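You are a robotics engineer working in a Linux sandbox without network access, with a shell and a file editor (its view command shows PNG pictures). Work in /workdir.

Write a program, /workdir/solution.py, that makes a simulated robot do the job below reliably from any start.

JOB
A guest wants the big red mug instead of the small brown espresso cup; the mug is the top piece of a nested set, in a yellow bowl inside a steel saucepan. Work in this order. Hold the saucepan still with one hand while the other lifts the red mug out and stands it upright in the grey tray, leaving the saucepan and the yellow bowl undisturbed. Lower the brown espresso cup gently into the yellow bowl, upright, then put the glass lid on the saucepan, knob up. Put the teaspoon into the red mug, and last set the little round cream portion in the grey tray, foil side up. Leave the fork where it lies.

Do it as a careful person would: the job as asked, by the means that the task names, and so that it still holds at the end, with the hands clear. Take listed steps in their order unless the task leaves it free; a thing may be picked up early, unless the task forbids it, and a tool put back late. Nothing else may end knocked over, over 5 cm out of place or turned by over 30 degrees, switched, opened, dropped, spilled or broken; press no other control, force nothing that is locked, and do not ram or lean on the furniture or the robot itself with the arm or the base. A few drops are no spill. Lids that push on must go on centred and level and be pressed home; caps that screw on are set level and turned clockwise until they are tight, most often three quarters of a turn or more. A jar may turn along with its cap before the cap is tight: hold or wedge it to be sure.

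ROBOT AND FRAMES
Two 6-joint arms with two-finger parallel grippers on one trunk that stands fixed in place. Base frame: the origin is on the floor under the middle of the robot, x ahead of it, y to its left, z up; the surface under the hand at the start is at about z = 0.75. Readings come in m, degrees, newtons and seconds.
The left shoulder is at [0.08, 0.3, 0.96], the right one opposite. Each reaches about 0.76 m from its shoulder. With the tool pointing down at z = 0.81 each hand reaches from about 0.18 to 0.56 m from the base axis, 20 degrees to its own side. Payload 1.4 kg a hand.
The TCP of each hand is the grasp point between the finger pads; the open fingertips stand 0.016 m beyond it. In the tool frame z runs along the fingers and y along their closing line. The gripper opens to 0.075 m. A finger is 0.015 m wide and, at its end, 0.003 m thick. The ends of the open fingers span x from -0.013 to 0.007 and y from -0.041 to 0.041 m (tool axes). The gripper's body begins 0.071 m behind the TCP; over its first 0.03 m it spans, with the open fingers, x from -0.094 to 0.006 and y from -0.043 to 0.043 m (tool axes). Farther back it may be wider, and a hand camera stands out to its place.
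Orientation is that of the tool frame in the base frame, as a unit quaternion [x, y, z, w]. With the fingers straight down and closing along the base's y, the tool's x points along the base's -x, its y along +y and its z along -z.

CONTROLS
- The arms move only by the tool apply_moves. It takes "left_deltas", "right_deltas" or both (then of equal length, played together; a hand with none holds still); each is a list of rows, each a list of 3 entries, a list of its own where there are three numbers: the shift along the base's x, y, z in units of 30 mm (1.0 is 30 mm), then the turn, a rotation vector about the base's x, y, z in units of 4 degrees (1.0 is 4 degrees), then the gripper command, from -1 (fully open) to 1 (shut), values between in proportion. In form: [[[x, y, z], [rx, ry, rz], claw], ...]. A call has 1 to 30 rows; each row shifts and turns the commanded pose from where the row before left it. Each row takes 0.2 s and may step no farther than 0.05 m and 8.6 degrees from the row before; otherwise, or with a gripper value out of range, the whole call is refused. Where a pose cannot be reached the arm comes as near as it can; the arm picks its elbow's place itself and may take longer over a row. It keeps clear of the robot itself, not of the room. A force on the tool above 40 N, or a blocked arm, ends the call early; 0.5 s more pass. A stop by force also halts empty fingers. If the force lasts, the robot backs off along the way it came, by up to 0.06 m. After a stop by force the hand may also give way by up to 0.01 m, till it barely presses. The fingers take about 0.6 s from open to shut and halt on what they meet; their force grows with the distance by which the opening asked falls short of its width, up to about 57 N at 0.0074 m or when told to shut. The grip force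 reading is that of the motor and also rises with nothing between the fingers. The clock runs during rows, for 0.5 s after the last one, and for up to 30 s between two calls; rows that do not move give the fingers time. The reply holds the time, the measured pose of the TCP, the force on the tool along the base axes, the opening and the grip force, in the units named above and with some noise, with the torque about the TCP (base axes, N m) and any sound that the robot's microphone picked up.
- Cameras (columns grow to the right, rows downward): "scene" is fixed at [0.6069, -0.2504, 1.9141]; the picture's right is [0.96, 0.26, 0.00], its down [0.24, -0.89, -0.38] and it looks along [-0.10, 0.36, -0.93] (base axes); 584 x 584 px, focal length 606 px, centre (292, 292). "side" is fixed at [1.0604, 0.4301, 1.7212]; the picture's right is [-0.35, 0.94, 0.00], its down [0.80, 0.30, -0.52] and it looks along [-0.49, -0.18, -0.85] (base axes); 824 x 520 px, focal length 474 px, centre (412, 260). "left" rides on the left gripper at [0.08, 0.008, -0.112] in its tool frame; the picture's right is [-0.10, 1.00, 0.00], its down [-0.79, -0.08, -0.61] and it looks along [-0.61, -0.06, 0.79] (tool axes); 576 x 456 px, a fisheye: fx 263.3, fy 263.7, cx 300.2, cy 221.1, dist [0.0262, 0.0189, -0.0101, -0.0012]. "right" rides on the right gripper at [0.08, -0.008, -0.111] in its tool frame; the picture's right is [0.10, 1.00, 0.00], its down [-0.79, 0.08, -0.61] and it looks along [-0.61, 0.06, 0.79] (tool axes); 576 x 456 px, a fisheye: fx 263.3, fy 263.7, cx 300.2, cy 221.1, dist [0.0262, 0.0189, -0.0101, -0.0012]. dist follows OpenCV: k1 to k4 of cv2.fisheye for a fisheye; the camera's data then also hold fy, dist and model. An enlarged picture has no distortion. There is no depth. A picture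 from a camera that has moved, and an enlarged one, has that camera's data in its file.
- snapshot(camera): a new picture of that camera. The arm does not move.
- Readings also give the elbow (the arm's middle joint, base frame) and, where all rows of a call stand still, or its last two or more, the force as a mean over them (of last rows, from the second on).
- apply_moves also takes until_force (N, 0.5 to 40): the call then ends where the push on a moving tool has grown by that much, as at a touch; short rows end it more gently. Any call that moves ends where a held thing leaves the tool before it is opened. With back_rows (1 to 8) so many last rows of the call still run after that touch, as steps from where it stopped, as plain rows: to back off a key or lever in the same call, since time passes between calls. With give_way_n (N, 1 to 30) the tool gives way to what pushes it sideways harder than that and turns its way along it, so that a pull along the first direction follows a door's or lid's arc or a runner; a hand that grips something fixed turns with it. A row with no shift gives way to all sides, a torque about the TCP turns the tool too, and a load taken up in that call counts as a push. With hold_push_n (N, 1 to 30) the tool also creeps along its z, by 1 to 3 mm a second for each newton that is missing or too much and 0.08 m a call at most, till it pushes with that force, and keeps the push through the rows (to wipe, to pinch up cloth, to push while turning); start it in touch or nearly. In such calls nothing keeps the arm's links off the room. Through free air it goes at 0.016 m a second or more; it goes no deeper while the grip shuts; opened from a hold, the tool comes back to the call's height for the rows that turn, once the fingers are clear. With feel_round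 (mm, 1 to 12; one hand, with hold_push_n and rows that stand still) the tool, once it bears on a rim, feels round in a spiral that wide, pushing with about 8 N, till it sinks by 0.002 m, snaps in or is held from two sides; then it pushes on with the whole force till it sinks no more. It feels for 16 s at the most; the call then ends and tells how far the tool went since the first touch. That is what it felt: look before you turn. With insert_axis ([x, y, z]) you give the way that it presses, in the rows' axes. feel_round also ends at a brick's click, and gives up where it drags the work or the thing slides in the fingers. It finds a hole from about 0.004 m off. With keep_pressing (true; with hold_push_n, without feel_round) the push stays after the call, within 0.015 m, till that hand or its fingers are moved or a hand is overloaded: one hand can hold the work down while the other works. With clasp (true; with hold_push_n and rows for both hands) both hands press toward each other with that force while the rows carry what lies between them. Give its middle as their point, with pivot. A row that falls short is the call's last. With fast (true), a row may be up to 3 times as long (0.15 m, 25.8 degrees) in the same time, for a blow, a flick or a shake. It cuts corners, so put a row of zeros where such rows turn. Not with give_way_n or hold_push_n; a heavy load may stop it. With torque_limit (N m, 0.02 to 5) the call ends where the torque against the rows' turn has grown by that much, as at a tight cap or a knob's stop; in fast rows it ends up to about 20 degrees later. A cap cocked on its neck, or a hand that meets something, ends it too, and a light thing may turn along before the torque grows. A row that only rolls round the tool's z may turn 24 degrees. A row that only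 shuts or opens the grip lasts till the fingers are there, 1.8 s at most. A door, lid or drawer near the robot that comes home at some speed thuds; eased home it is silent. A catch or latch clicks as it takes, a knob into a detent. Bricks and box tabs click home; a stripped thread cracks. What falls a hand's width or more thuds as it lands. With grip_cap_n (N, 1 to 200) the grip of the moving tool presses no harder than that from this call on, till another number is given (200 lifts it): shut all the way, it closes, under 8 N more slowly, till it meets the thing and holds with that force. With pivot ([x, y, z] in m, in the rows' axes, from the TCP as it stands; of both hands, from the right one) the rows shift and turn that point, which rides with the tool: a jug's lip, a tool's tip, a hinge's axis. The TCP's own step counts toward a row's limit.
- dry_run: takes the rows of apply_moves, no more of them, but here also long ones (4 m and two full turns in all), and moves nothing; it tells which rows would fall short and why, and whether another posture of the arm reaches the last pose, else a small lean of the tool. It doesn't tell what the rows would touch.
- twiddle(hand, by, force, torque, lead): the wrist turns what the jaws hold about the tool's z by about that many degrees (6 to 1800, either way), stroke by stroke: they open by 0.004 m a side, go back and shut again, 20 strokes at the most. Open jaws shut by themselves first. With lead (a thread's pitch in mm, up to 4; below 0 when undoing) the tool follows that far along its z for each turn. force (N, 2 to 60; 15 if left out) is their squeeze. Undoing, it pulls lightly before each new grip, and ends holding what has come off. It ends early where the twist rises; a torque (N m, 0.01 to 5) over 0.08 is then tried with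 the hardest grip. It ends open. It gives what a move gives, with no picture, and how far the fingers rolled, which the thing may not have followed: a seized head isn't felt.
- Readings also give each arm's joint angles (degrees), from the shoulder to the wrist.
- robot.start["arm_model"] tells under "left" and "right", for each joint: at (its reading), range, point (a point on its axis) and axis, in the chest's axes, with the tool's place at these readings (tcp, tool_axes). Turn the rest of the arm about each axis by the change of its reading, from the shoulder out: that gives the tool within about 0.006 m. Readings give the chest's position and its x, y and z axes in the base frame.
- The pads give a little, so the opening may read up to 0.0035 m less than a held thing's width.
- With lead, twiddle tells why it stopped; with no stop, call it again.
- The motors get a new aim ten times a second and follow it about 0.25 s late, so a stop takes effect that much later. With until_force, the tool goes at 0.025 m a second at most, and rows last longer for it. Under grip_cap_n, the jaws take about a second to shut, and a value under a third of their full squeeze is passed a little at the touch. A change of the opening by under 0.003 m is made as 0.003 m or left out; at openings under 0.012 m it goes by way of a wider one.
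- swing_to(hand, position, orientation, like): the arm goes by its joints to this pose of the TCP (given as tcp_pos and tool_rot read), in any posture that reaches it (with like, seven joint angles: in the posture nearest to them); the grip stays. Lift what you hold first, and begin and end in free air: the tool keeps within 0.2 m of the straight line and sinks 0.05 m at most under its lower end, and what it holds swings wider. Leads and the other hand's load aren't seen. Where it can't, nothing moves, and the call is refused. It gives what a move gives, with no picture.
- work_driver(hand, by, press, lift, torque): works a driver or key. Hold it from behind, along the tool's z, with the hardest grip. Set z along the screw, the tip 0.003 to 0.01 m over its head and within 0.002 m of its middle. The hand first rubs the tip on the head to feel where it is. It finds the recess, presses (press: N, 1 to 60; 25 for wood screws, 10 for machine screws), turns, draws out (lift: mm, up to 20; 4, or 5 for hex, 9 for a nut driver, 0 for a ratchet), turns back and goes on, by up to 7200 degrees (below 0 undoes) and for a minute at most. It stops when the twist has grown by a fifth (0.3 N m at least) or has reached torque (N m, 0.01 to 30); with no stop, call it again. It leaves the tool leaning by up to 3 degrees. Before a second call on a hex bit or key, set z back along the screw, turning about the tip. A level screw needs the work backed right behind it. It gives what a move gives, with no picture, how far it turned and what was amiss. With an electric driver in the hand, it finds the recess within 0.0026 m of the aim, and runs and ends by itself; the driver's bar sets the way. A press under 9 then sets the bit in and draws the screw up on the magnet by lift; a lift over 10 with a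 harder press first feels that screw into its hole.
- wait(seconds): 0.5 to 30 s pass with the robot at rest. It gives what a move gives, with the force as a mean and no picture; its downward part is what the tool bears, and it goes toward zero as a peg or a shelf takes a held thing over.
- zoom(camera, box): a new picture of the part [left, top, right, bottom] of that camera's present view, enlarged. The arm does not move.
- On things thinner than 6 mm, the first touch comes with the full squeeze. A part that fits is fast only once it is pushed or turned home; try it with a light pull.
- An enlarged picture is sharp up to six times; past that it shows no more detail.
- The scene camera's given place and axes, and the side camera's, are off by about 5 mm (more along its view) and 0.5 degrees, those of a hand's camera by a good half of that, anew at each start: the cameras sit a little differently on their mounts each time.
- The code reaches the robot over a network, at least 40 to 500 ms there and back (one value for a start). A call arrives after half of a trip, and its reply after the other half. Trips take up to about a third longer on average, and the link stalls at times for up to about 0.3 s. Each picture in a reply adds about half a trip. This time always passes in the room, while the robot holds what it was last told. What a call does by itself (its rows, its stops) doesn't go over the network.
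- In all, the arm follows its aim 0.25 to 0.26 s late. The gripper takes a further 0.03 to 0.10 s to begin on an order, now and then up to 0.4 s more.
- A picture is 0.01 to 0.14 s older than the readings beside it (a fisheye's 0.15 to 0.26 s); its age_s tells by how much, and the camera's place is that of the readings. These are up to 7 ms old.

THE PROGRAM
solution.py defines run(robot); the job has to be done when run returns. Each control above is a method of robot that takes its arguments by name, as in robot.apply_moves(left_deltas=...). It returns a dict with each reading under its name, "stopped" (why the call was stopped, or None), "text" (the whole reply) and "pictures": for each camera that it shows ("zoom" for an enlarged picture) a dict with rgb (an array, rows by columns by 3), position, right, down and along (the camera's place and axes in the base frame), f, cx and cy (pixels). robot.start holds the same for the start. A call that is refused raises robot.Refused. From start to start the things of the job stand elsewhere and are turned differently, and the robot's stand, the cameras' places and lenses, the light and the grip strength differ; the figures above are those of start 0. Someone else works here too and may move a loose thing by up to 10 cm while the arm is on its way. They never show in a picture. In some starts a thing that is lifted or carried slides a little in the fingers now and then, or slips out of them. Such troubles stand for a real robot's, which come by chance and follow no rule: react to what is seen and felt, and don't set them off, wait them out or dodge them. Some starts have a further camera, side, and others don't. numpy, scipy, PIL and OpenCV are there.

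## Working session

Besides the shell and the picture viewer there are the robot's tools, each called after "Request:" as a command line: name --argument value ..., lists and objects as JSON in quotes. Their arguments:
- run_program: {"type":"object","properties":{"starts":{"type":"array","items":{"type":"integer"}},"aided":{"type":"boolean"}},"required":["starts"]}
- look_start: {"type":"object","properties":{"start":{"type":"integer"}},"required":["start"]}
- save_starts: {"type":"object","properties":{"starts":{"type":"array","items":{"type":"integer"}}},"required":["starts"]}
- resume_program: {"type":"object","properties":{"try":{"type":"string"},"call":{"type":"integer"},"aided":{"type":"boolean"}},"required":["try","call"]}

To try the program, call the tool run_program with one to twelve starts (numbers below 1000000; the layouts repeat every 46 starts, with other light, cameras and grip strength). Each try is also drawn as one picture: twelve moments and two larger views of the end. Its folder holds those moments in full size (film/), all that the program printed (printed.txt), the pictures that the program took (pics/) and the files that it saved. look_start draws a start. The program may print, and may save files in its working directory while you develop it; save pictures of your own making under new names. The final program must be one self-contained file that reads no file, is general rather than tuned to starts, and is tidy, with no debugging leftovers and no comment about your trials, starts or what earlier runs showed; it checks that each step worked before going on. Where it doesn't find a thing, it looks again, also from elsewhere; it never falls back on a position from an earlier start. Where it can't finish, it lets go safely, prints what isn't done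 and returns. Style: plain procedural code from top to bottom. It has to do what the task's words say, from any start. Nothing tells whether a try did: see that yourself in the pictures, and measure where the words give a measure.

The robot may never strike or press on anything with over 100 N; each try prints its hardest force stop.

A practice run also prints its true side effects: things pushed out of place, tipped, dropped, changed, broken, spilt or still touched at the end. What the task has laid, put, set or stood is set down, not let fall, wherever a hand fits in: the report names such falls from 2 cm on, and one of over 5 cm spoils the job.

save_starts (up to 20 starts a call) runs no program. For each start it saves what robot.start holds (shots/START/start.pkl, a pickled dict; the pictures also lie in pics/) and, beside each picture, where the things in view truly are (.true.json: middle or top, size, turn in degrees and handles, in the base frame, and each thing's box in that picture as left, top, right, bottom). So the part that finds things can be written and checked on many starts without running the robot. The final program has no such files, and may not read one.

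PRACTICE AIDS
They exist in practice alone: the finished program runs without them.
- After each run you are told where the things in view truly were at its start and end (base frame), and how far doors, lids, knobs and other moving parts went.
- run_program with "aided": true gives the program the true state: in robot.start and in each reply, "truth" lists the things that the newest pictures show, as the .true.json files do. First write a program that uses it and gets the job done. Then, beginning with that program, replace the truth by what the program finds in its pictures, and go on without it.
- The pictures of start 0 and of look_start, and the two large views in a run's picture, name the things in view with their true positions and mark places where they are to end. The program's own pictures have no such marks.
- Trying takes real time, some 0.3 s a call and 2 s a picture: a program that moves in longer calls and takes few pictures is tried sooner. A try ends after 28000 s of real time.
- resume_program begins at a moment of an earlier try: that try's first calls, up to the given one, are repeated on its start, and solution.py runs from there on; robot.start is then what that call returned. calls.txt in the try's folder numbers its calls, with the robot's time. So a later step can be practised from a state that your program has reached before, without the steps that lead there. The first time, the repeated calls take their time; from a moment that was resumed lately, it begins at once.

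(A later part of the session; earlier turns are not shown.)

```bash
cd /workdir; cat dev/p3_see.py
```

```text
# ---------------------------------------------------------------- fitting outlines to pictures
# Each thing's frame has its origin on its underside and its x along its handle (the spoon's: toward its bowl).
# A shape is a list of parts. A part is a set of points, whose outline in the picture is an edge of a given tone.

TONES = {'dark': (-.33, -.33, -.33), 'red': (1, -1.2, 0), 'grey': (-.8, 0, 1), 'yellow': (.4, .6, -1.3), 'any': None}


def part(points, tone, solid=True, keep=lambda p, eye: p[:, 0] < 9):
    return np.array(points, float), tone, solid, keep


def mirrored(half):
    return np.r_[half, np.array(half)[::-1] * [1, -1, 1]]


def rings(*profile):
    return np.concatenate([ring(radius, z) for radius, z in profile])


def facing(points, eye):
    """1 for points of a round thing on the eye's side, -1 on the far side; more the higher the eye is."""
    return points[:, :2] @ eye[:2] / length(points[:, :2]) / length(eye[:2]) + 1.5 * eye[2] / length(eye)


def through_mouth(points, eye):
    """Which points inside the mug the eye can see."""
    share = (.095 - points[:, 2:]) / max(eye[2] - points[0, 2], 1e-6)
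    return length((points + share * (eye - points))[:, :2]) < .033


def rectangle(x, y, z):
    return mirrored([(x, y - .006, z), (x - .006, y, z), (.006 - x, y, z), (-x, y - .006, z)])


FINGER = np.array([(-.04, .0375, -.034), (-.022, .0375, -.004), (-.008, .0375, .0095), (.004, .0375, .012),
                   (.004, .0405, .0158), (.004, .042, .011), (.004, .0437, .004), (.004, .0455, -.005),
                   (.004, .048, -.013), (.004, .051, -.021), (.004, .056, -.032), (.004, .0595, -.042),
                   (.004, .063, -.056)])
PAN_HANDLE = mirrored([(.1, .0085, .078), (.15, .01, .083), (.2, .0113, .087), (.248, .012, .092), (.257, .008, .093),
                       (.261, .002, .093)])
SPOON_HANDLE = mirrored([(.023, .003, .007), (.003, .004, .009), (-.025, .0056, .007), (-.0595, .0075, .003),
                         (-.0645, .0035, .002)])
MUG_MOUTH = part(ring(.0358, .095), 'any', keep=lambda p, eye: p[:, 2] < eye[2] - .02)
SHAPES = {
    'fingers': [part(FINGER * [1, side, 1], 'dark', False, lambda p, eye: (p[:, 0] > .003) | (np.abs(p[:, 0] + .022) < .008))
                for side in (1, -1)],
    'pan': [part(ring(.0885, .0915), 'any'), part(PAN_HANDLE, 'any', False, lambda p, eye: p[:, 0] > .115)],
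    'bowl': [part(ring(.069, .059), 'yellow')],
    'mug': [part(rings((.0396, .094), (.0396, .001)), 'red'), MUG_MOUTH],
    'nested mug': [part(rings((.0396, .094), (.0396, .04)), 'red', keep=lambda p, eye: p[:, 2] > .06), MUG_MOUTH,
                   part(ring(.035, .006), 'any', keep=through_mouth)],
    'cup': [part(ring(.029, .06), 'dark'), part(ring(.032, .0595), 'any')],
    'lid': [part(rings((.0803, 0), (.088, .0095), (.09, .0115)), 'any',
                 keep=lambda p, eye: ((p[:, 2] < 1e-4) | (p[:, 2] > .009)) & (facing(p, eye) > -.4)),
            part(ring(.0817, .014), 'any', keep=lambda p, eye: facing(p, eye) > .2),
            part(rings((.012, .058), (.0185, .0565), (.0203, .054), (.019, .051), (.011, .044)), 'dark',
                 keep=lambda p, eye: p[:, 2] > .048)],
    'cream': [part(rings((.0208, .019), (.0145, .001)), 'any')],
    'spoon': [part(SPOON_HANDLE, 'any', False, lambda p, eye: p[:, 0] < .018),
              *2 * [part(ring(1, .008) * [.0205, .0135, 1] + [.044, 0, 0], 'any')]],    # the bowl tells it from a fork
    'tray': [part(rectangle(.102, .1125, .028), 'grey')],
}


def as_view(picture):
    """A picture with its camera's pose and lens."""
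    T = shift(*picture['position'])
    T[:3, :3] = Rotation.from_matrix(np.c_[picture['right'], picture['down'], picture['along']]).as_matrix()
    rgb = np.asarray(picture['rgb'], np.float32)
    return dict(T=T, rgb=rgb, focal=np.array([picture['f'], picture.get('fy', picture['f'])]),
                centre=np.array([picture['cx'], picture['cy']]) - .5, seen=np.ones(rgb.shape[:2], np.uint8),
                dist=picture['dist'] if picture.get('model') == 'fisheye' else None)


def project(view, points):
    local = (points - view['T'][:3, 3]) @ view['T'][:3, :3]
    if view['dist'] is None:
        return view['centre'] + view['focal'] * local[..., :2] / np.maximum(local[..., 2:], 1e-3)
    off = np.hypot(local[..., :1], local[..., 1:2]) + 1e-9
    angle = np.arctan2(off, local[..., 2:])
    bent = angle * np.polyval([*view['dist'][::-1], 1], np.minimum(angle * angle, 1.6))
    return view['centre'] + view['focal'] * local[..., :2] * (bent / off)


def sample(image, pixels):
    pixels = np.clip(pixels, -9, 9999).astype(np.float32)
    return cv2.remap(image, pixels[..., 0], pixels[..., 1], cv2.INTER_LINEAR)


def outline(points, eye):
    """The points that bound a convex solid as seen from eye, in order."""
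    ahead = points.mean(0) - eye
    flat = (points - eye) @ np.linalg.svd(ahead[None])[2][1:].T / ((points - eye) @ ahead)[:, None]
    return points[cv2.convexHull(flat.astype(np.float32), returnPoints=False)[:, 0]]


def spaced(corners, spacing):
    loop = np.r_[corners, corners[:1]]
    run = np.r_[0, np.cumsum(length(np.diff(loop, axis=0)))]
    return np.stack([np.interp(np.arange(0, run[-1], spacing), run, axis) for axis in loop.T], -1)


def hide(view, T, points):
    """Mark what a convex solid covers in the picture."""
    edge = spaced(outline(apply(T, points), view['T'][:3, 3]), .005)
    edge = [np.clip(project(view, edge), -3000, 3000).astype(np.int32)]
    cv2.fillPoly(view['seen'], edge, 0)
    cv2.polylines(view['seen'], edge, True, 0, 7)


def trace(view, name, T, count):
    """Points spread over the shape's outline, with their outward normals in the picture and their tones."""
    eye = apply(np.linalg.inv(T), view['T'][None, :3, 3])[0]
    found = []
    for corners, tone, solid, keep in SHAPES[name]:
        points = spaced(outline(corners, eye) if solid else corners, .0005)
        pixels = project(view, apply(T, points))
        along = np.roll(pixels, -1, 0) - np.roll(pixels, 1, 0)
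        normals = along[:, ::-1] * [1, -1] / (length(along)[:, None] + 1e-9)
        normals *= np.sign(((pixels - pixels.mean(0)) * normals).sum())
        shown = np.where(sample(view['seen'], pixels[None])[0], 1, .3)
        found.append((points, normals, np.full(len(points), tone), length(along) * keep(points, eye) * shown))
    points, normals, tones, extent = (np.concatenate(column) for column in zip(*found))
    chosen = np.searchsorted(np.cumsum(extent), (np.arange(count) + .5) / count * extent.sum())
    return points[chosen], normals[chosen], tones[chosen]


def contrast(step, tone):
    """How much a change of colour, from outside to inside, looks like an edge of this tone."""
    if TONES[tone] is not None:
        return np.maximum(step @ np.float32(TONES[tone]), 0)
    mean = step.mean(-1, keepdims=True)
    return np.sqrt(mean[..., 0] ** 2 + 2 * ((step - mean) ** 2).sum(-1))


def compass(normals):
    return np.round(np.arctan2(normals[:, 1], normals[:, 0]) * 8 / np.pi).astype(int) % 16


def edge_maps(view, tones, directions):
    """For each tone and each of 16 outward directions, how clear an edge there is at each pixel."""
    smooth = cv2.GaussianBlur(view['rgb'], (0, 0), 1.)
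    level = smooth.mean(-1, keepdims=True) + 25
    dx, dy = (cv2.Sobel(smooth, -1, *order) / (-3 * level) for order in ((1, 0), (0, 1)))
    maps = {}
    for tone, k in set(zip(tones, directions)):
        c, s = float(np.cos(k * np.pi / 8)), float(np.sin(k * np.pi / 8))
        clear = np.maximum(contrast(c * dx + s * dy, tone) - contrast(s * dx - c * dy, 'any'), 0)
        maps[tone, k] = clear / (clear + .08)
    return maps


def sensitivity(view, T, points, normals, sigma):
    """Pixels that each outline point moves outward for one sigma of each of the pose's six numbers."""
    moved = project(view, apply(nudge(T, np.diag(sigma) * .01), points)) - project(view, apply(T, points))
    return (moved * normals).sum(-1).T * 100


def search(view, name, guess, sigma):
    """The likeliest offsets (in sigmas) from the guess, found by trying many and improving the best."""
    points, normals, tones = trace(view, name, guess, 80)
    directions = compass(normals)
    maps = edge_maps(view, tones, directions)
    J = sensitivity(view, guess, points, normals, sigma)
    chance = np.random.default_rng(0)
    crowd = np.r_[np.zeros((1, 6)), chance.normal(size=(9000, 6))][:, None]
    for blur, stride in ((4, 5), (3, 3), (2, 2), (1, 1.2), (1, 1)):
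        pixels = project(view, apply(nudge(guess, crowd.reshape(-1, 6) * sigma), points))
        seen = sample(view['seen'], pixels)
        score = 0
        for (tone, k), clear in maps.items():
            these = (tones == tone) & (directions == k)
            spread = cv2.blur(cv2.dilate(clear, np.ones((2 * blur - 1,) * 2)), (2 * blur - 1,) * 2)
            score = score + (sample(spread, pixels[:, these]) * seen[:, these]).sum(1)
        score = (score + .25 * (1 - seen).sum(1)) / len(points)
        score = score.reshape(crowd.shape[:2]) - .006 * (crowd ** 2).sum(-1)
        best = crowd[np.arange(len(crowd)), score.argmax(1)][np.argsort(-score.max(1))[:40]]
        scatter = np.linalg.inv(J.T @ J / len(J) / (stride / 2) ** 2 + 4 * np.eye(6))
        crowd = best[:, None] + np.r_[np.zeros((1, 6)), chance.normal(size=(50, 6)) @ np.linalg.cholesky(scatter).T]
    return best


def refine(view, name, guess, sigma, offset):
    """Draw the outline onto the nearest edges. Returns the pose and the share of the outline that lies on one."""
    smooth = cv2.GaussianBlur(view['rgb'], (0, 0), .8)
    across = np.arange(-6, 6.01, .5)
    for reach in (3, 3, 2, 2, 1.5, 1.5, 1.5):
        T = nudge(guess, offset * sigma)
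        points, normals, tones = trace(view, name, T, 200)
        pixels = project(view, apply(T, points))[:, None] + normals[:, None] * across[:, None]
        seen = sample(view['seen'], pixels)[:, 6:-6].min(1) > 0
        colours = sample(smooth, pixels)
        steps = (colours[:, :-4] - colours[:, 4:]) / (colours.mean((1, 2), keepdims=True) + 25)
        strength = np.zeros(steps.shape[:2])
        for tone in set(tones):
            strength[tones == tone] = contrast(steps[tones == tone], tone)
        before, here, after = strength[:, :-2], strength[:, 1:-1], strength[:, 2:]
        peaks = (here >= before) & (here > after)
        places = across[3:-3] + .25 * peaks * (before - after) / np.minimum(before - 2 * here + after, -1e-9)
        choice = np.arange(len(points)), (peaks * here * np.exp(-.5 * (places / reach) ** 2)).argmax(1)
        miss, clear = places[choice], (peaks * here)[choice]
        weight = seen * clear / (clear + .05) / (1 + (2 * miss / reach) ** 2) * 80 / len(points)
        J = sensitivity(view, T, points, normals, sigma)
        offset = offset + np.linalg.solve(J.T * weight @ J + np.eye(6), J.T * weight @ miss - offset)
    beside = normals[:, None, ::-1] * [1, -1]
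    on_edge = pixels[:, 12:13] + normals[:, None] * miss[:, None, None]
    crossed = contrast((sample(smooth, on_edge + beside) - sample(smooth, on_edge - beside))[:, 0], 'any')
    clear = clear - crossed / (colours.mean((1, 2)) + 25)
    good = seen * np.clip(clear / .06, 0, 1) * np.clip(2 - np.abs(miss), 0, 1)
    dbg_fit(view, name, pixels[:, 12], seen, good, miss)  # DBG
    return nudge(guess, offset * sigma), good.sum() / max(seen.sum(), .3 * len(seen))


def fit(view, name, guess, across, height, lean, yaw):
    """The pose of a shape near a guess that may be off by these amounts (m, m, degrees, degrees), and its quality."""
    sigma = np.r_[across, across, height, np.radians([lean, lean, yaw])]
    if name == 'mug' and over_pan(guess) and guess[2, 3] < TABLE + .075:
        name = 'nested mug'
    return refine(view, name, guess, sigma, search(view, name, guess, sigma)[0])


def best_fit(view, name, guesses, *doubts):
    """The best of the fits from several guesses. A very good one ends the search."""
    best = guesses[0], 0.
    for guess in guesses:
        best = max(best, fit(view, name, guess, *doubts), key=lambda both: both[1])
        if best[1] > .9:
            break
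    return best


def leaning(T, pivot, leans):
    """A pose, and the same tipped every way by these angles about a point on its axis."""
    lean, towards = combos(leans, np.arange(0, 360, 45))
    tips = spin('z', towards) @ spin('y', lean) @ spin('z', -towards)
    return T @ shift(z=pivot) @ np.r_[[np.eye(4)], tips] @ shift(z=-pivot)
```

```bash
cd /workdir; ls runs | sed 's/_.*//' | uniq -c | tail -14; for r in runs/02[5-9]* runs/03*; do [ -f $r/dbg.txt ] && grep -h "put spoon" $r/dbg.txt | sed "s|^|$(basename $r) |"; done | awk '{print}' | cut -c1-140 | tail -90
```

```text
      8 024
      2 025
     12 026
     12 027
     12 028
     12 029
     10 030
     12 031
      1 032
      1 033
      8 034
     12 035
      2 036
     10 037
026_start11 [207 345s] put spoon value 0.24 [ 0.5   -0.316  0.834] [-54.  74.  30.   1.   5.   7.]
026_start13 [207 355s] put spoon value 0.52 [ 0.476 -0.103  0.82 ] [-43.  40.  84.   2.   5.   4.]
026_start14 [220 445s] put spoon value 0.50 [ 0.485 -0.264  0.834] [-52.  62.  45.   8.   7.   5.]
026_start15 [201 340s] put spoon value 0.42 [ 0.527 -0.226  0.82 ] [-49.  67.  38.  15.  -5.  -5.]
026_start16 [211 357s] put spoon value 0.45 [ 0.502 -0.253  0.834] [-49.  62.  53.  -6.   9.   1.]
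026_start18 [308 544s] put spoon value 0.45 [ 0.577 -0.136  0.82 ] [-37.  61.  46.  17.  12.   7.]
026_start52 [231 414s] put spoon value 0.55 [ 0.479 -0.182  0.82 ] [-48.  54.  53.  24.   2.   0.]
026_start53 [206 371s] put spoon value 0.47 [ 0.414 -0.263  0.834] [-59.  53.  66.  -3.  -7.  -2.]
026_start71 [282 512s] put spoon value 0.50 [ 0.472 -0.278  0.834] [-55.  63.  46.   5.  -1.   3.]
026_start9 [243 473s] put spoon value 0.44 [ 0.437 -0.274  0.834] [-58.  57.  58.  -1.  -4.   0.]
027_start23 [233 460s] put spoon value 0.48 [ 0.506 -0.245  0.834] [-50.  63.  44.  10.   4.   2.]
027_start24 [226 390s] put spoon value 2.10 [0.32 0.42 0.75] [ 39.  25. 118.  37.  17. -78.]
027_start24 [316 524s] put spoon value 0.53 [ 0.478 -0.259  0.834] [-54.  61.  46.  12.  -3.  -1.]
027_start27 [225 415s] put spoon value 0.30 [ 0.46  -0.214  0.831] [-52.  51.  76. -19.  -2.  -3.]
027_start29 [212 379s] put spoon value 0.37 [ 0.441 -0.271  0.826] [-55.  60.  50.   9.   5.   3.]
027_start30 [198 356s] put spoon value 0.47 [ 0.53  -0.199  0.82 ] [-45.  62.  44.  16.   7.   4.]
027_start31 [289 526s] put spoon value 0.47 [ 0.463 -0.129  0.834] [-43.  39.  93. -17.  12.   4.]
027_start32 [204 398s] put spoon value 2.02 [0.32 0.34 0.75] [  0.  23. 120.  38.  -8.  60.]
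027_start32 [257 489s] put spoon value 0.48 [ 0.423 -0.211  0.834] [-55.  45.  78.  -7.  -3.   0.]
027_start35 [231 424s] put spoon value 0.45 [ 0.471 -0.079  0.82 ] [-43.  36.  92.  -4.  -0.   3.]
027_start37 [218 357s] put spoon value 0.47 [ 0.496 -0.215  0.834] [-51.  55.  62.  -2.  -5.  -4.]
027_start38 [207 424s] put spoon value 0.44 [ 0.512 -0.226  0.826] [-47.  63.  44.  14.  11.   3.]
027_start39 [205 362s] put spoon value 2.10 [0.32 0.34 0.75] [ 10.  16. 126.  34.   0. -68.]
027_start39 [258 442s] put spoon value 0.55 [ 0.404 -0.197  0.82 ] [-54.  46.  70.  14.   4.   0.]
028_start117 [283 501s] put spoon value 0.43 [ 0.454 -0.252  0.826] [-56.  58.  53.   9.  -5.  -6.]
028_start34 [236 475s] put spoon value 0.50 [ 0.512 -0.218  0.834] [-46.  58.  55.   3.  12.   5.]
028_start38 [205 418s] put spoon value 0.43 [ 0.514 -0.225  0.826] [-49.  62.  45.  12.   1.  -3.]
028_start40 [280 483s] put spoon value 2.05 [0.37 0.42 0.75] [ 21.  29. 105.  45.   2.  80.]
028_start40 [332 557s] put spoon value 0.43 [ 0.514 -0.147  0.834] [-46.  47.  76.  -9.  -8.  -6.]
028_start41 [232 501s] put spoon value 0.51 [ 0.517 -0.223  0.834] [-50.  59.  53.   1.  -6.  -2.]
028_start43 [246 448s] put spoon value 2.09 [0.37 0.42 0.75] [ 18.  32. 102.  48.  -1.  78.]
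028_start43 [297 525s] put spoon value 0.46 [ 0.504 -0.223  0.834] [-48.  58.  55.   2.   8.   6.]
028_start44 [207 361s] put spoon value 0.16 [ 0.5   -0.296  0.834] [-51.  71.  40.  -7.  10.   3.]
028_start45 [197 344s] put spoon value 0.49 [ 0.454 -0.178  0.82 ] [-50.  47.  70.   9.   3.   4.]
028_start49 [237 404s] put spoon value 0.44 [ 0.558 -0.093  0.826] [-37.  50.  64.  11.   6.  -1.]
028_start69 [302 544s] put spoon value 0.40 [ 0.459 -0.264  0.834] [-56.  58.  56.   1.  -7.  -6.]
028_start69 [344 607s] put spoon value 2.08 [0.32 0.34 0.75] [ -1.  21. 121.  40. -10.  79.]
028_start69 [393 683s] put spoon value 0.46 [ 0.461 -0.265  0.826] [-56.  62.  45.  13.  -7.  -8.]
028_start82 [235 402s] put spoon value 0.37 [ 0.556 -0.229  0.834] [-45.  67.  43.  -0.   7.  -1.]
028_start88 [242 474s] put spoon value 0.45 [ 0.456 -0.267  0.834] [-54.  59.  55.   1.   5.  -0.]
034_start102 [231 411s] put spoon value 0.44 [ 0.455 -0.268  0.82 ] [-53.  63.  45.  12.   9.   3.]
034_start19 [217 367s] put spoon value 2.09 [0.32 0.42 0.75] [ 29.  24. 117.  38.   2. -70.]
034_start19 [265 451s] put spoon value 0.46 [ 0.431 -0.234  0.834] [-52.  50.  71.  -6.  11.   3.]
034_start2 [205 411s] put spoon value 0.49 [ 0.546 -0.209  0.834] [-46.  61.  49.   4.   1.   2.]
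034_start2004 [240 389s] put spoon value 0.51 [ 0.57  -0.141  0.834] [-42.  55.  57.   8.  -4.  -2.]
034_start2012 [251 436s] put spoon value 0.45 [ 0.515 -0.21   0.834] [-45.  58.  54.   4.  15.   8.]
034_start2032 [250 507s] put spoon value 2.04 [0.32 0.5  0.75] [ 41.  25. 112.  37.   2. -76.]
034_start2032 [300 590s] put spoon value 0.46 [ 0.459 -0.21   0.834] [-52.  49.  72.  -5.  -1.  -3.]
034_start2044 [205 378s] put spoon value 0.51 [ 0.367 -0.17   0.82 ] [-56.  36.  93.  -6.   3.  -0.]
034_start66 [224 366s] put spoon value 0.54 [ 0.372 -0.157  0.82 ] [-55.  35.  95.  -7.   0.  -3.]
036_start3000 [209 407s] put spoon value 0.43 [ 0.439 -0.282  0.834] [-56.  58.  61. -11.   1.  -2.]
036_start3013 [230 449s] put spoon value 0.44 [ 0.487 -0.245  0.834] [-49.  59.  54.   1.  12.   4.]
037_start10 [188 337s] put spoon value 0.44 [ 0.457 -0.263  0.82 ] [-55.  62.  47.  11.  -2.  -4.]
037_start10 [244 439s] put spoon value 2.02 [ 0.42 -0.06  0.75] [34. 47. 73. 58.  8. 74.]
037_start10 [300 539s] put spoon value 0.49 [ 0.46  -0.252  0.82 ] [  6.  10. 132. -17.  -3.  -4.]
037_start12 [158 272s] put spoon value 2.01 [0.32 0.42 0.75] [ 38.  28. 114.  42.  16. -82.]
037_start12 [170 285s] put spoon value 2.01 [0.32 0.42 0.75] [ 38.  28. 114.  42.  16. -82.]
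037_start12 [220 370s] put spoon value 0.53 [ 0.46  -0.166  0.82 ] [-50.  49.  61.  23.  -3.  -6.]
037_start14 [160 334s] put spoon value 0.43 [ 0.487 -0.266  0.826] [-51.  68.  34.  18.   9.   3.]
037_start148 [169 299s] put spoon value 0.47 [ 0.45  -0.301  0.826] [-56.  69.  31.  19.   2.  -2.]
037_start148 [228 420s] put spoon value -0.07 [ 0.447 -0.302  0.826] [-54.  68.  58. -32.  15.   3.]
037_start148 [251 463s] put spoon value 2.11 [ 0.37 -0.06  0.75] [-49.  54.  59.  50.  -3.  -7.]
037_start148 [307 594s] put spoon value 0.51 [ 0.458 -0.3    0.82 ] [ -2.  10. 132. -15.  -5.  -3.]
037_start18 [161 298s] put spoon value 0.51 [ 0.576 -0.118  0.82 ] [-40.  57.  53.  14.  -5.  -6.]
037_start18 [176 322s] put spoon value 0.51 [ 0.576 -0.118  0.82 ] [-40.  57.  53.  14.  -5.  -6.]
037_start19 [155 255s] put spoon value 2.09 [0.32 0.42 0.75] [ 34.  25. 115.  40.  10. -62.]
037_start19 [202 326s] put spoon value 0.49 [ 0.431 -0.236  0.834] [-53.  50.  72.  -8.   8.   3.]
037_start2 [156 334s] put spoon value 0.16 [ 0.554 -0.212  0.831] [-50.  65.  53. -14. -16.  -2.]
037_start2 [207 428s] put spoon value 0.46 [ 0.548 -0.213  0.82 ] [-46.  74.  19.  31.   1.   3.]
037_start2 [228 479s] put spoon value 0.41 [ 0.548 -0.212  0.834] [-46.  63.  47.   4.   2.   3.]
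037_start22 [154 314s] put spoon value 1.86 [0.32 0.5  0.75] [ 30.  30. 107.  42.  -8.  88.]
037_start22 [198 385s] put spoon value 0.43 [ 0.492 -0.252  0.834] [-52.  60.  51.   3.  -2.  -4.]
037_start28 [162 283s] put spoon value 1.88 [0.32 0.02 0.75] [-45.  49.  71.  60.  -3. -23.]
037_start28 [328 523s] put spoon value 1.83 [ 0.32 -0.06  0.75] [-38.  59.  59.  69.  22. -76.]
037_start28 [399 626s] put spoon value 0.44 [ 0.563 -0.311  0.82 ] [ -1.  28. 113. -23.   1.   2.]
037_start56 [151 280s] put spoon value 0.40 [ 0.454 -0.279  0.834] [-57.  60.  57.  -7.  -7.  -6.]
```

View /tmp/pick.jpg

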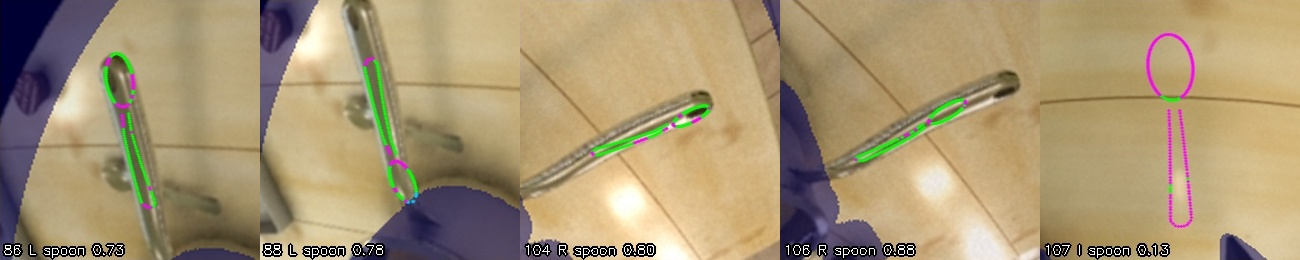

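```bash
cd /workdir; grep -n "" runs/037_start14/dbg.txt | sed -n '150,330p' | grep -v "drive" | cut -c1-170 | tail -90; cat runs/037_start14/printed.txt
```

```text
224:[206 364s] LOOK S spoon doubt 0.008 q 0.20 [ 1.5 -8.5  0. ] [-0.  -0.  -0.4] offset [475. 114.  -1.] #81
225:[208 364s] LOOK S spoon doubt 0.008 q 0.40 [1.5 1.  0. ] [-0.1 -0.1 -0.4] offset [-115.   27.   -1.] #82
226:[209 364s] LOOK S spoon doubt 0.008 q 0.58 [ 2.  -6.5  0. ] [ 0.   0.  -3.5] offset [ 322. -217.   -1.] #83
227:[211 364s] LOOK S spoon doubt 0.008 q 0.57 [-4.8 -5.5  0. ] [ 0.1  0.  -0.5] offset [ 322. -218.   -1.] #84
228:[212 364s] LOOK S spoon doubt 0.008 q 0.44 [-4.1 -7.8  0. ] [0.  0.  2.7] offset [ 363. -217.   -1.] #85
229:[212 364s] travel left height 0.982 0.960 space 0.046 1
231:[215 443s] LOOK L spoon doubt 0.008 q 0.73 [1.8 1.2 0. ] [-3.4  0.2 -1.4] offset [-69.  -4.  -1.] #86
232:[216 443s] LOOK L spoon doubt 0.008 q 0.57 [-0.8  0.2  0. ] [-0.3 -0.9  2. ] offset [ 30. 700.  -1.] #87
233:[217 443s] LOOK L spoon doubt 0.008 q 0.78 [-1.3  2.   0. ] [ 0. -0.  1.] offset [-15.   0.  -1.] #88
234:[217 443s] travel left height 0.960 0.960 space 0.045 1
236:[220 451s] LOOK L spoon doubt 0.008 q 0.47 [-3.4 -3.8  0. ] [-1.6 -1.2 -0.5] offset [272. 675.  -1.] #89
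237:[221 451s] LOOK L spoon doubt 0.008 q 0.51 [-0.4 -5.6  0. ] [-1.9 -0.  -2. ] offset [ 49. 709.  -1.] #90
238:[222 451s] LOOK L spoon doubt 0.008 q 0.55 [-20.3   2.2   0. ] [-0.3  6.7 -5.1] offset [215. 710.  -1.] #91
239:[222 451s] travel left height 1.019 1.019 space 0.045 13
242:[226 465s] LOOK L spoon doubt 0.008 q 0.48 [ -1.1 -11.6   0. ] [3.5 0.4 0. ] offset [-198. -342.   -1.] #92
243:[227 465s] LOOK L spoon doubt 0.008 q 0.47 [-0.8  4.8  0. ] [0.1 1.4 0.9] offset [ 143. -287.    2.] #93
244:[228 465s] LOOK L spoon doubt 0.008 q 0.49 [ -3.6 -47.2   0. ] [ 1.7 -0.1  8. ] offset [-199. -334.   -1.] #94
245:[228 465s] travel left height 1.020 1.020 space 0.045 13
248:[232 476s] LOOK L spoon doubt 0.008 q 0.60 [  1.1 -19.5   0. ] [-4.3  2.6  6.1] offset [-259. -431.   -1.] #95
249:[233 476s] LOOK L spoon doubt 0.008 q 0.43 [ -0.1 -31.2   0. ] [-0.4 -1.   0.3] offset [-209. -500.   -1.] #96
250:[234 476s] LOOK L spoon doubt 0.008 q 0.38 [  0.2 -30.2   0. ] [ 4.4 -1.9 -3.1] offset [-249. -403.   -1.] #97
251:[234 476s] travel left height 0.961 0.980 space 0.046 1
253:[236 490s] travel right height 0.990 0.960 space 0.047 1
255:[239 496s] LOOK R spoon doubt 0.008 q 0.54 [15.5 11.4  0. ] [ 0.9  1.2 -1.6] offset [ -59. -339.   -1.] #98
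256:[240 496s] LOOK R spoon doubt 0.008 q 0.50 [ 1.  -1.8  0. ] [-2.2  1.5 -0.2] offset [-182. -308.   -1.] #99
257:[241 496s] LOOK R spoon doubt 0.008 q 0.52 [10.7  2.6  0. ] [ 2.1  2.9 -6.8] offset [ -48. -397.   -1.] #100
258:[241 496s] travel right height 0.959 0.960 space 0.045 1
260:[244 504s] LOOK R spoon doubt 0.008 q 0.70 [-2.4  2.2  0. ] [ 0.4 -1.7 -0.9] offset [ 189. -352.   -1.] #101
261:[245 504s] LOOK R spoon doubt 0.008 q 0.59 [-5.7 -7.1  0. ] [-2.9 -0.2  3.5] offset [ 177. -275.   -1.] #102
262:[246 504s] LOOK R spoon doubt 0.008 q 0.58 [-8.4  0.7  0. ] [-2.5 -1.3  3.7] offset [ 182. -307.   -1.] #103
263:[246 504s] travel right height 0.960 0.960 space 0.045 1
265:[249 514s] LOOK R spoon doubt 0.008 q 0.80 [ 9.1 -0.5  0. ] [-6.5  2.  -1.3] offset [-68. 220.  -1.] #104
266:[250 514s] LOOK R spoon doubt 0.008 q 0.73 [-2.3  0.4  0. ] [-0.   1.1 -0.3] offset [ 164. -267.   -1.] #105
267:[251 514s] LOOK R spoon doubt 0.008 q 0.88 [3.2 2.4 0. ] [-6.8  1.9 -2. ] offset [-15. 206.  -1.] #106
268:[251 514s] travel right height 0.957 0.980 space 0.046 1
270:[253 530s] truth  | spoon [0.426 0.067 0.75 ] y-102 t0
271:[253 530s] ===== spoon
272:[254 530s] choose spoon [('left', np.float64(1.21)), ('right', np.float64(-8.62))]
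273:[254 530s] grip left spoon value 1.21 [-3. 49. 72. 64.  1. -7.]
274:[255 533s] jaws left 0.075 0.075 0.0
275:[255 533s] travel left height 0.980 0.882 space 0.050 1
277:[258 541s] LOOK l spoon doubt 0.014 q 0.13 [-8.5 27.5  8.2] [-0.1  0.4  1.2] offset [0. 0. 0.] #107
278:[258 541s] TROUBLE the left hand does not see the spoon where it was
279:[260 545s] travel left height 0.883 0.980 space 0.050 1
281:[263 553s] LOOK S pan doubt 0.008 q 0.91 [-0.1 -0.3  0. ] [ 0.1 -0.  -0.1] offset [ 1. -3. -1.] #108
282:[264 553s] LOOK S mug doubt 0.008 q 0.70 [-0.2  0.   0. ] [-1.7  0.5 -0. ] offset [ 3. -9. -2.] #109
283:[265 553s] LOOK S tray doubt 0.008 q 0.93 [ 0. -0.  0.] [-0. -0. -0.] offset [ 5. -5.  0.] #110
284:[266 553s] LOOK S lid doubt 0.008 q 0.91 [-0. -0.  0.] [-0. -0. -0.] offset [ 0. -3.  0.] #111
285:[267 553s] LOOK S cup doubt 0.008 q 0.99 [-0.  0.  0.] [0.1 0.2 0. ] offset [-3. -2.  0.] #112
286:[268 553s] LOOK S cream doubt 0.008 q 0.89 [-0. -0.  0.] [-0.   0.1 -0. ] offset [ 2. -6.  0.] #113
287:[269 553s] LOOK S spoon doubt 0.008 q 0.09 [-6.5 -4.3  0. ] [ 0.  -0.  -1.3] offset [-22. 202.  -1.] #114
288:[271 553s] LOOK S spoon doubt 0.008 q 0.51 [0.7 3.  0. ] [0.  0.  1.9] offset [-75.  31.  -1.] #115
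289:[272 553s] LOOK S spoon doubt 0.008 q 0.41 [ 0.5 -1.4  0. ] [ 0.  -0.  -0.8] offset [-216.   97.   -1.] #116
290:[274 553s] LOOK S spoon doubt 0.008 q 0.52 [0.6 3.  0. ] [0.  0.  1.9] offset [-75.  31.  -1.] #117
291:[275 553s] LOOK S spoon doubt 0.008 q 0.46 [-1.7 -1.4  0. ] [0.  0.  2.8] offset [-216.   98.   -1.] #118
292:[277 553s] LOOK S spoon doubt 0.008 q 0.35 [0.4 1.4 0. ] [ 0.1 -0.   1.4] offset [-196. -291.   -1.] #119
293:[278 553s] LOOK S spoon doubt 0.008 q 0.46 [-0.6 -1.5  0. ] [-0.   0.   0.1] offset [-195. -334.   -1.] #120
294:[280 553s] LOOK S spoon doubt 0.008 q 0.21 [-4.5 -2.3  0. ] [-0.   0.   5.1] offset [443. 476.  -1.] #121
295:[281 553s] LOOK S spoon doubt 0.008 q 0.23 [0.1 0.4 0. ] [ 0.   0.  -0.6] offset [461. 227.  -1.] #122
296:[283 553s] LOOK S spoon doubt 0.008 q 0.53 [-3.8 -0.8  0. ] [ 0.  -0.1 -7.6] offset [ 293. -213.   -1.] #123
297:[284 553s] LOOK S spoon doubt 0.008 q 0.21 [-4.1 -1.2  0. ] [-0.   0.   5.1] offset [459. 137.  -1.] #124
298:[286 553s] LOOK S spoon doubt 0.008 q 0.48 [2.2 1.1 0. ] [ 0.1 -0.  -0.9] offset [ 314. -220.   -1.] #125
299:[287 553s] LOOK S spoon doubt 0.008 q 0.37 [0.2 2.6 0. ] [-0.2 -0.   0.5] offset [ 162. -365.    2.] #126
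300:[288 553s] LOOK S spoon doubt 0.008 q 0.09 [4.  1.7 0. ] [-0.   0.   1.9] offset [-11. 208.  -1.] #127
301:[290 553s] LOOK S spoon doubt 0.008 q 0.40 [ 0.5 -0.2  0. ] [0.1 0.  0.2] offset [-209.  195.   -1.] #128
302:[291 553s] LOOK S spoon doubt 0.008 q 0.31 [1. 2. 0.] [ 0.  -0.1  1.8] offset [-258.  352.   -1.] #129
303:[293 553s] LOOK S spoon doubt 0.008 q 0.35 [2.6 1.5 0. ] [-0.1 -0.  -2.1] offset [-182. -222.   -1.] #130
304:[294 553s] LOOK S spoon doubt 0.008 q 0.41 [2.1 2.8 0. ] [-0.2 -0.1  1.5] offset [-116.   29.   -1.] #131
305:[296 553s] LOOK S spoon doubt 0.008 q 0.39 [-5.6 -9.1  0. ] [-0.1  0.  -0.9] offset [-231. -549.   -1.] #132
306:[297 553s] LOOK S spoon doubt 0.008 q 0.29 [5.3 7.4 0. ] [-0.2  0.2  4.1] offset [-261. -583.   -1.] #133
307:[299 553s] LOOK S spoon doubt 0.008 q 0.27 [ 2.9 -0.4  0. ] [-0.  -0.   2.2] offset [124. 673.  -1.] #134
308:[300 553s] LOOK S spoon doubt 0.008 q 0.20 [1.  2.8 0. ] [ 0.  -0.  -0.4] offset [475. 126.  -1.] #135
309:[302 553s] LOOK S spoon doubt 0.008 q 0.40 [1.4 2.7 0. ] [-0.1  0.1  1.5] offset [-116.   29.   -1.] #136
310:[303 553s] LOOK S spoon doubt 0.008 q 0.39 [-1.1  1.6  0. ] [0.2 0.  1. ] offset [ 300. -208.   -1.] #137
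311:[305 553s] LOOK S spoon doubt 0.008 q 0.58 [-4.9 -5.5  0. ] [ 0.1  0.  -0.5] offset [ 322. -218.   -1.] #138
312:[306 553s] LOOK S spoon doubt 0.008 q 0.44 [-4.1 -7.8  0. ] [0.  0.  2.8] offset [ 363. -217.   -1.] #139
313:[306 553s] travel left height 0.979 0.960 space 0.046 1
315:[309 630s] LOOK L spoon doubt 0.008 q 0.70 [0.3 0.9 0. ] [-1.8 -0.8 -0.5] offset [-69.  -4.  -1.] #140
316:[310 630s] LOOK L spoon doubt 0.008 q 0.51 [0.2 1.1 0. ] [ 0.3 -0.4  2.7] offset [ 31. 701.  -1.] #141
317:[311 630s] LOOK L spoon doubt 0.008 q 0.72 [1.9 1.7 0. ] [-0.8  0.7  1.6] offset [-26.  -0.  -1.] #142
318:[311 630s] travel left height 0.961 0.960 space 0.045 1
320:[314 638s] LOOK L spoon doubt 0.008 q 0.39 [ -6.6 -11.4   0. ] [-8.9  5.  -3.1] offset [233. 672.  -1.] #143
321:[315 638s] LOOK L spoon doubt 0.008 q 0.50 [ 0.6 -5.7  0. ] [-0.3  0.4 -3.2] offset [ 50. 711.  -1.] #144
322:[316 638s] LOOK L spoon doubt 0.008 q 0.48 [ -7.6 -11.3   0. ] [ 1.6 -2.5  2.8] offset [187. 722.  -1.] #145
323:[316 638s] travel left height 0.958 0.960 space 0.045 1
325:[319 648s] LOOK L spoon doubt 0.008 q 0.50 [-2.   0.3  0. ] [ 1.8 -0.2  2.2] offset [-197. -339.   -1.] #146
326:[320 648s] LOOK L spoon doubt 0.008 q 0.62 [2.8 6.1 0. ] [-1.1 -0.6  0.8] offset [-187. -524.   -1.] #147
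327:[321 648s] LOOK L spoon doubt 0.008 q 0.37 [ -0.4 -42.1   0. ] [ 5.4 -0.7 -0.9] offset [-196. -341.   -1.] #148
328:[321 648s] travel left height 0.961 0.960 space 0.045 1
330:[324 656s] LOOK L spoon doubt 0.008 q 0.42 [1.7 4.7 0. ] [ 0.6 -0.8 -2.2] offset [-248. -407.   -1.] #149
Trouble: test drop of the spoon
Trouble: the left hand does not see the spoon where it was
Trouble: the left hand does not see the spoon where it was
Trouble: the left hand does not see the spoon where it was
Trouble: the spoon is nowhere to be seen
Trouble: not all that the step needs has been found
Trouble: the left hand does not see the spoon where it was
Trouble: the spoon is nowhere to be seen
Trouble: not all that the step needs has been found
Trouble: the spoon is nowhere to be seen
Trouble: not all that the step needs has been found
Trouble: the spoon is nowhere to be seen
Not done: put the teaspoon into the mug
```

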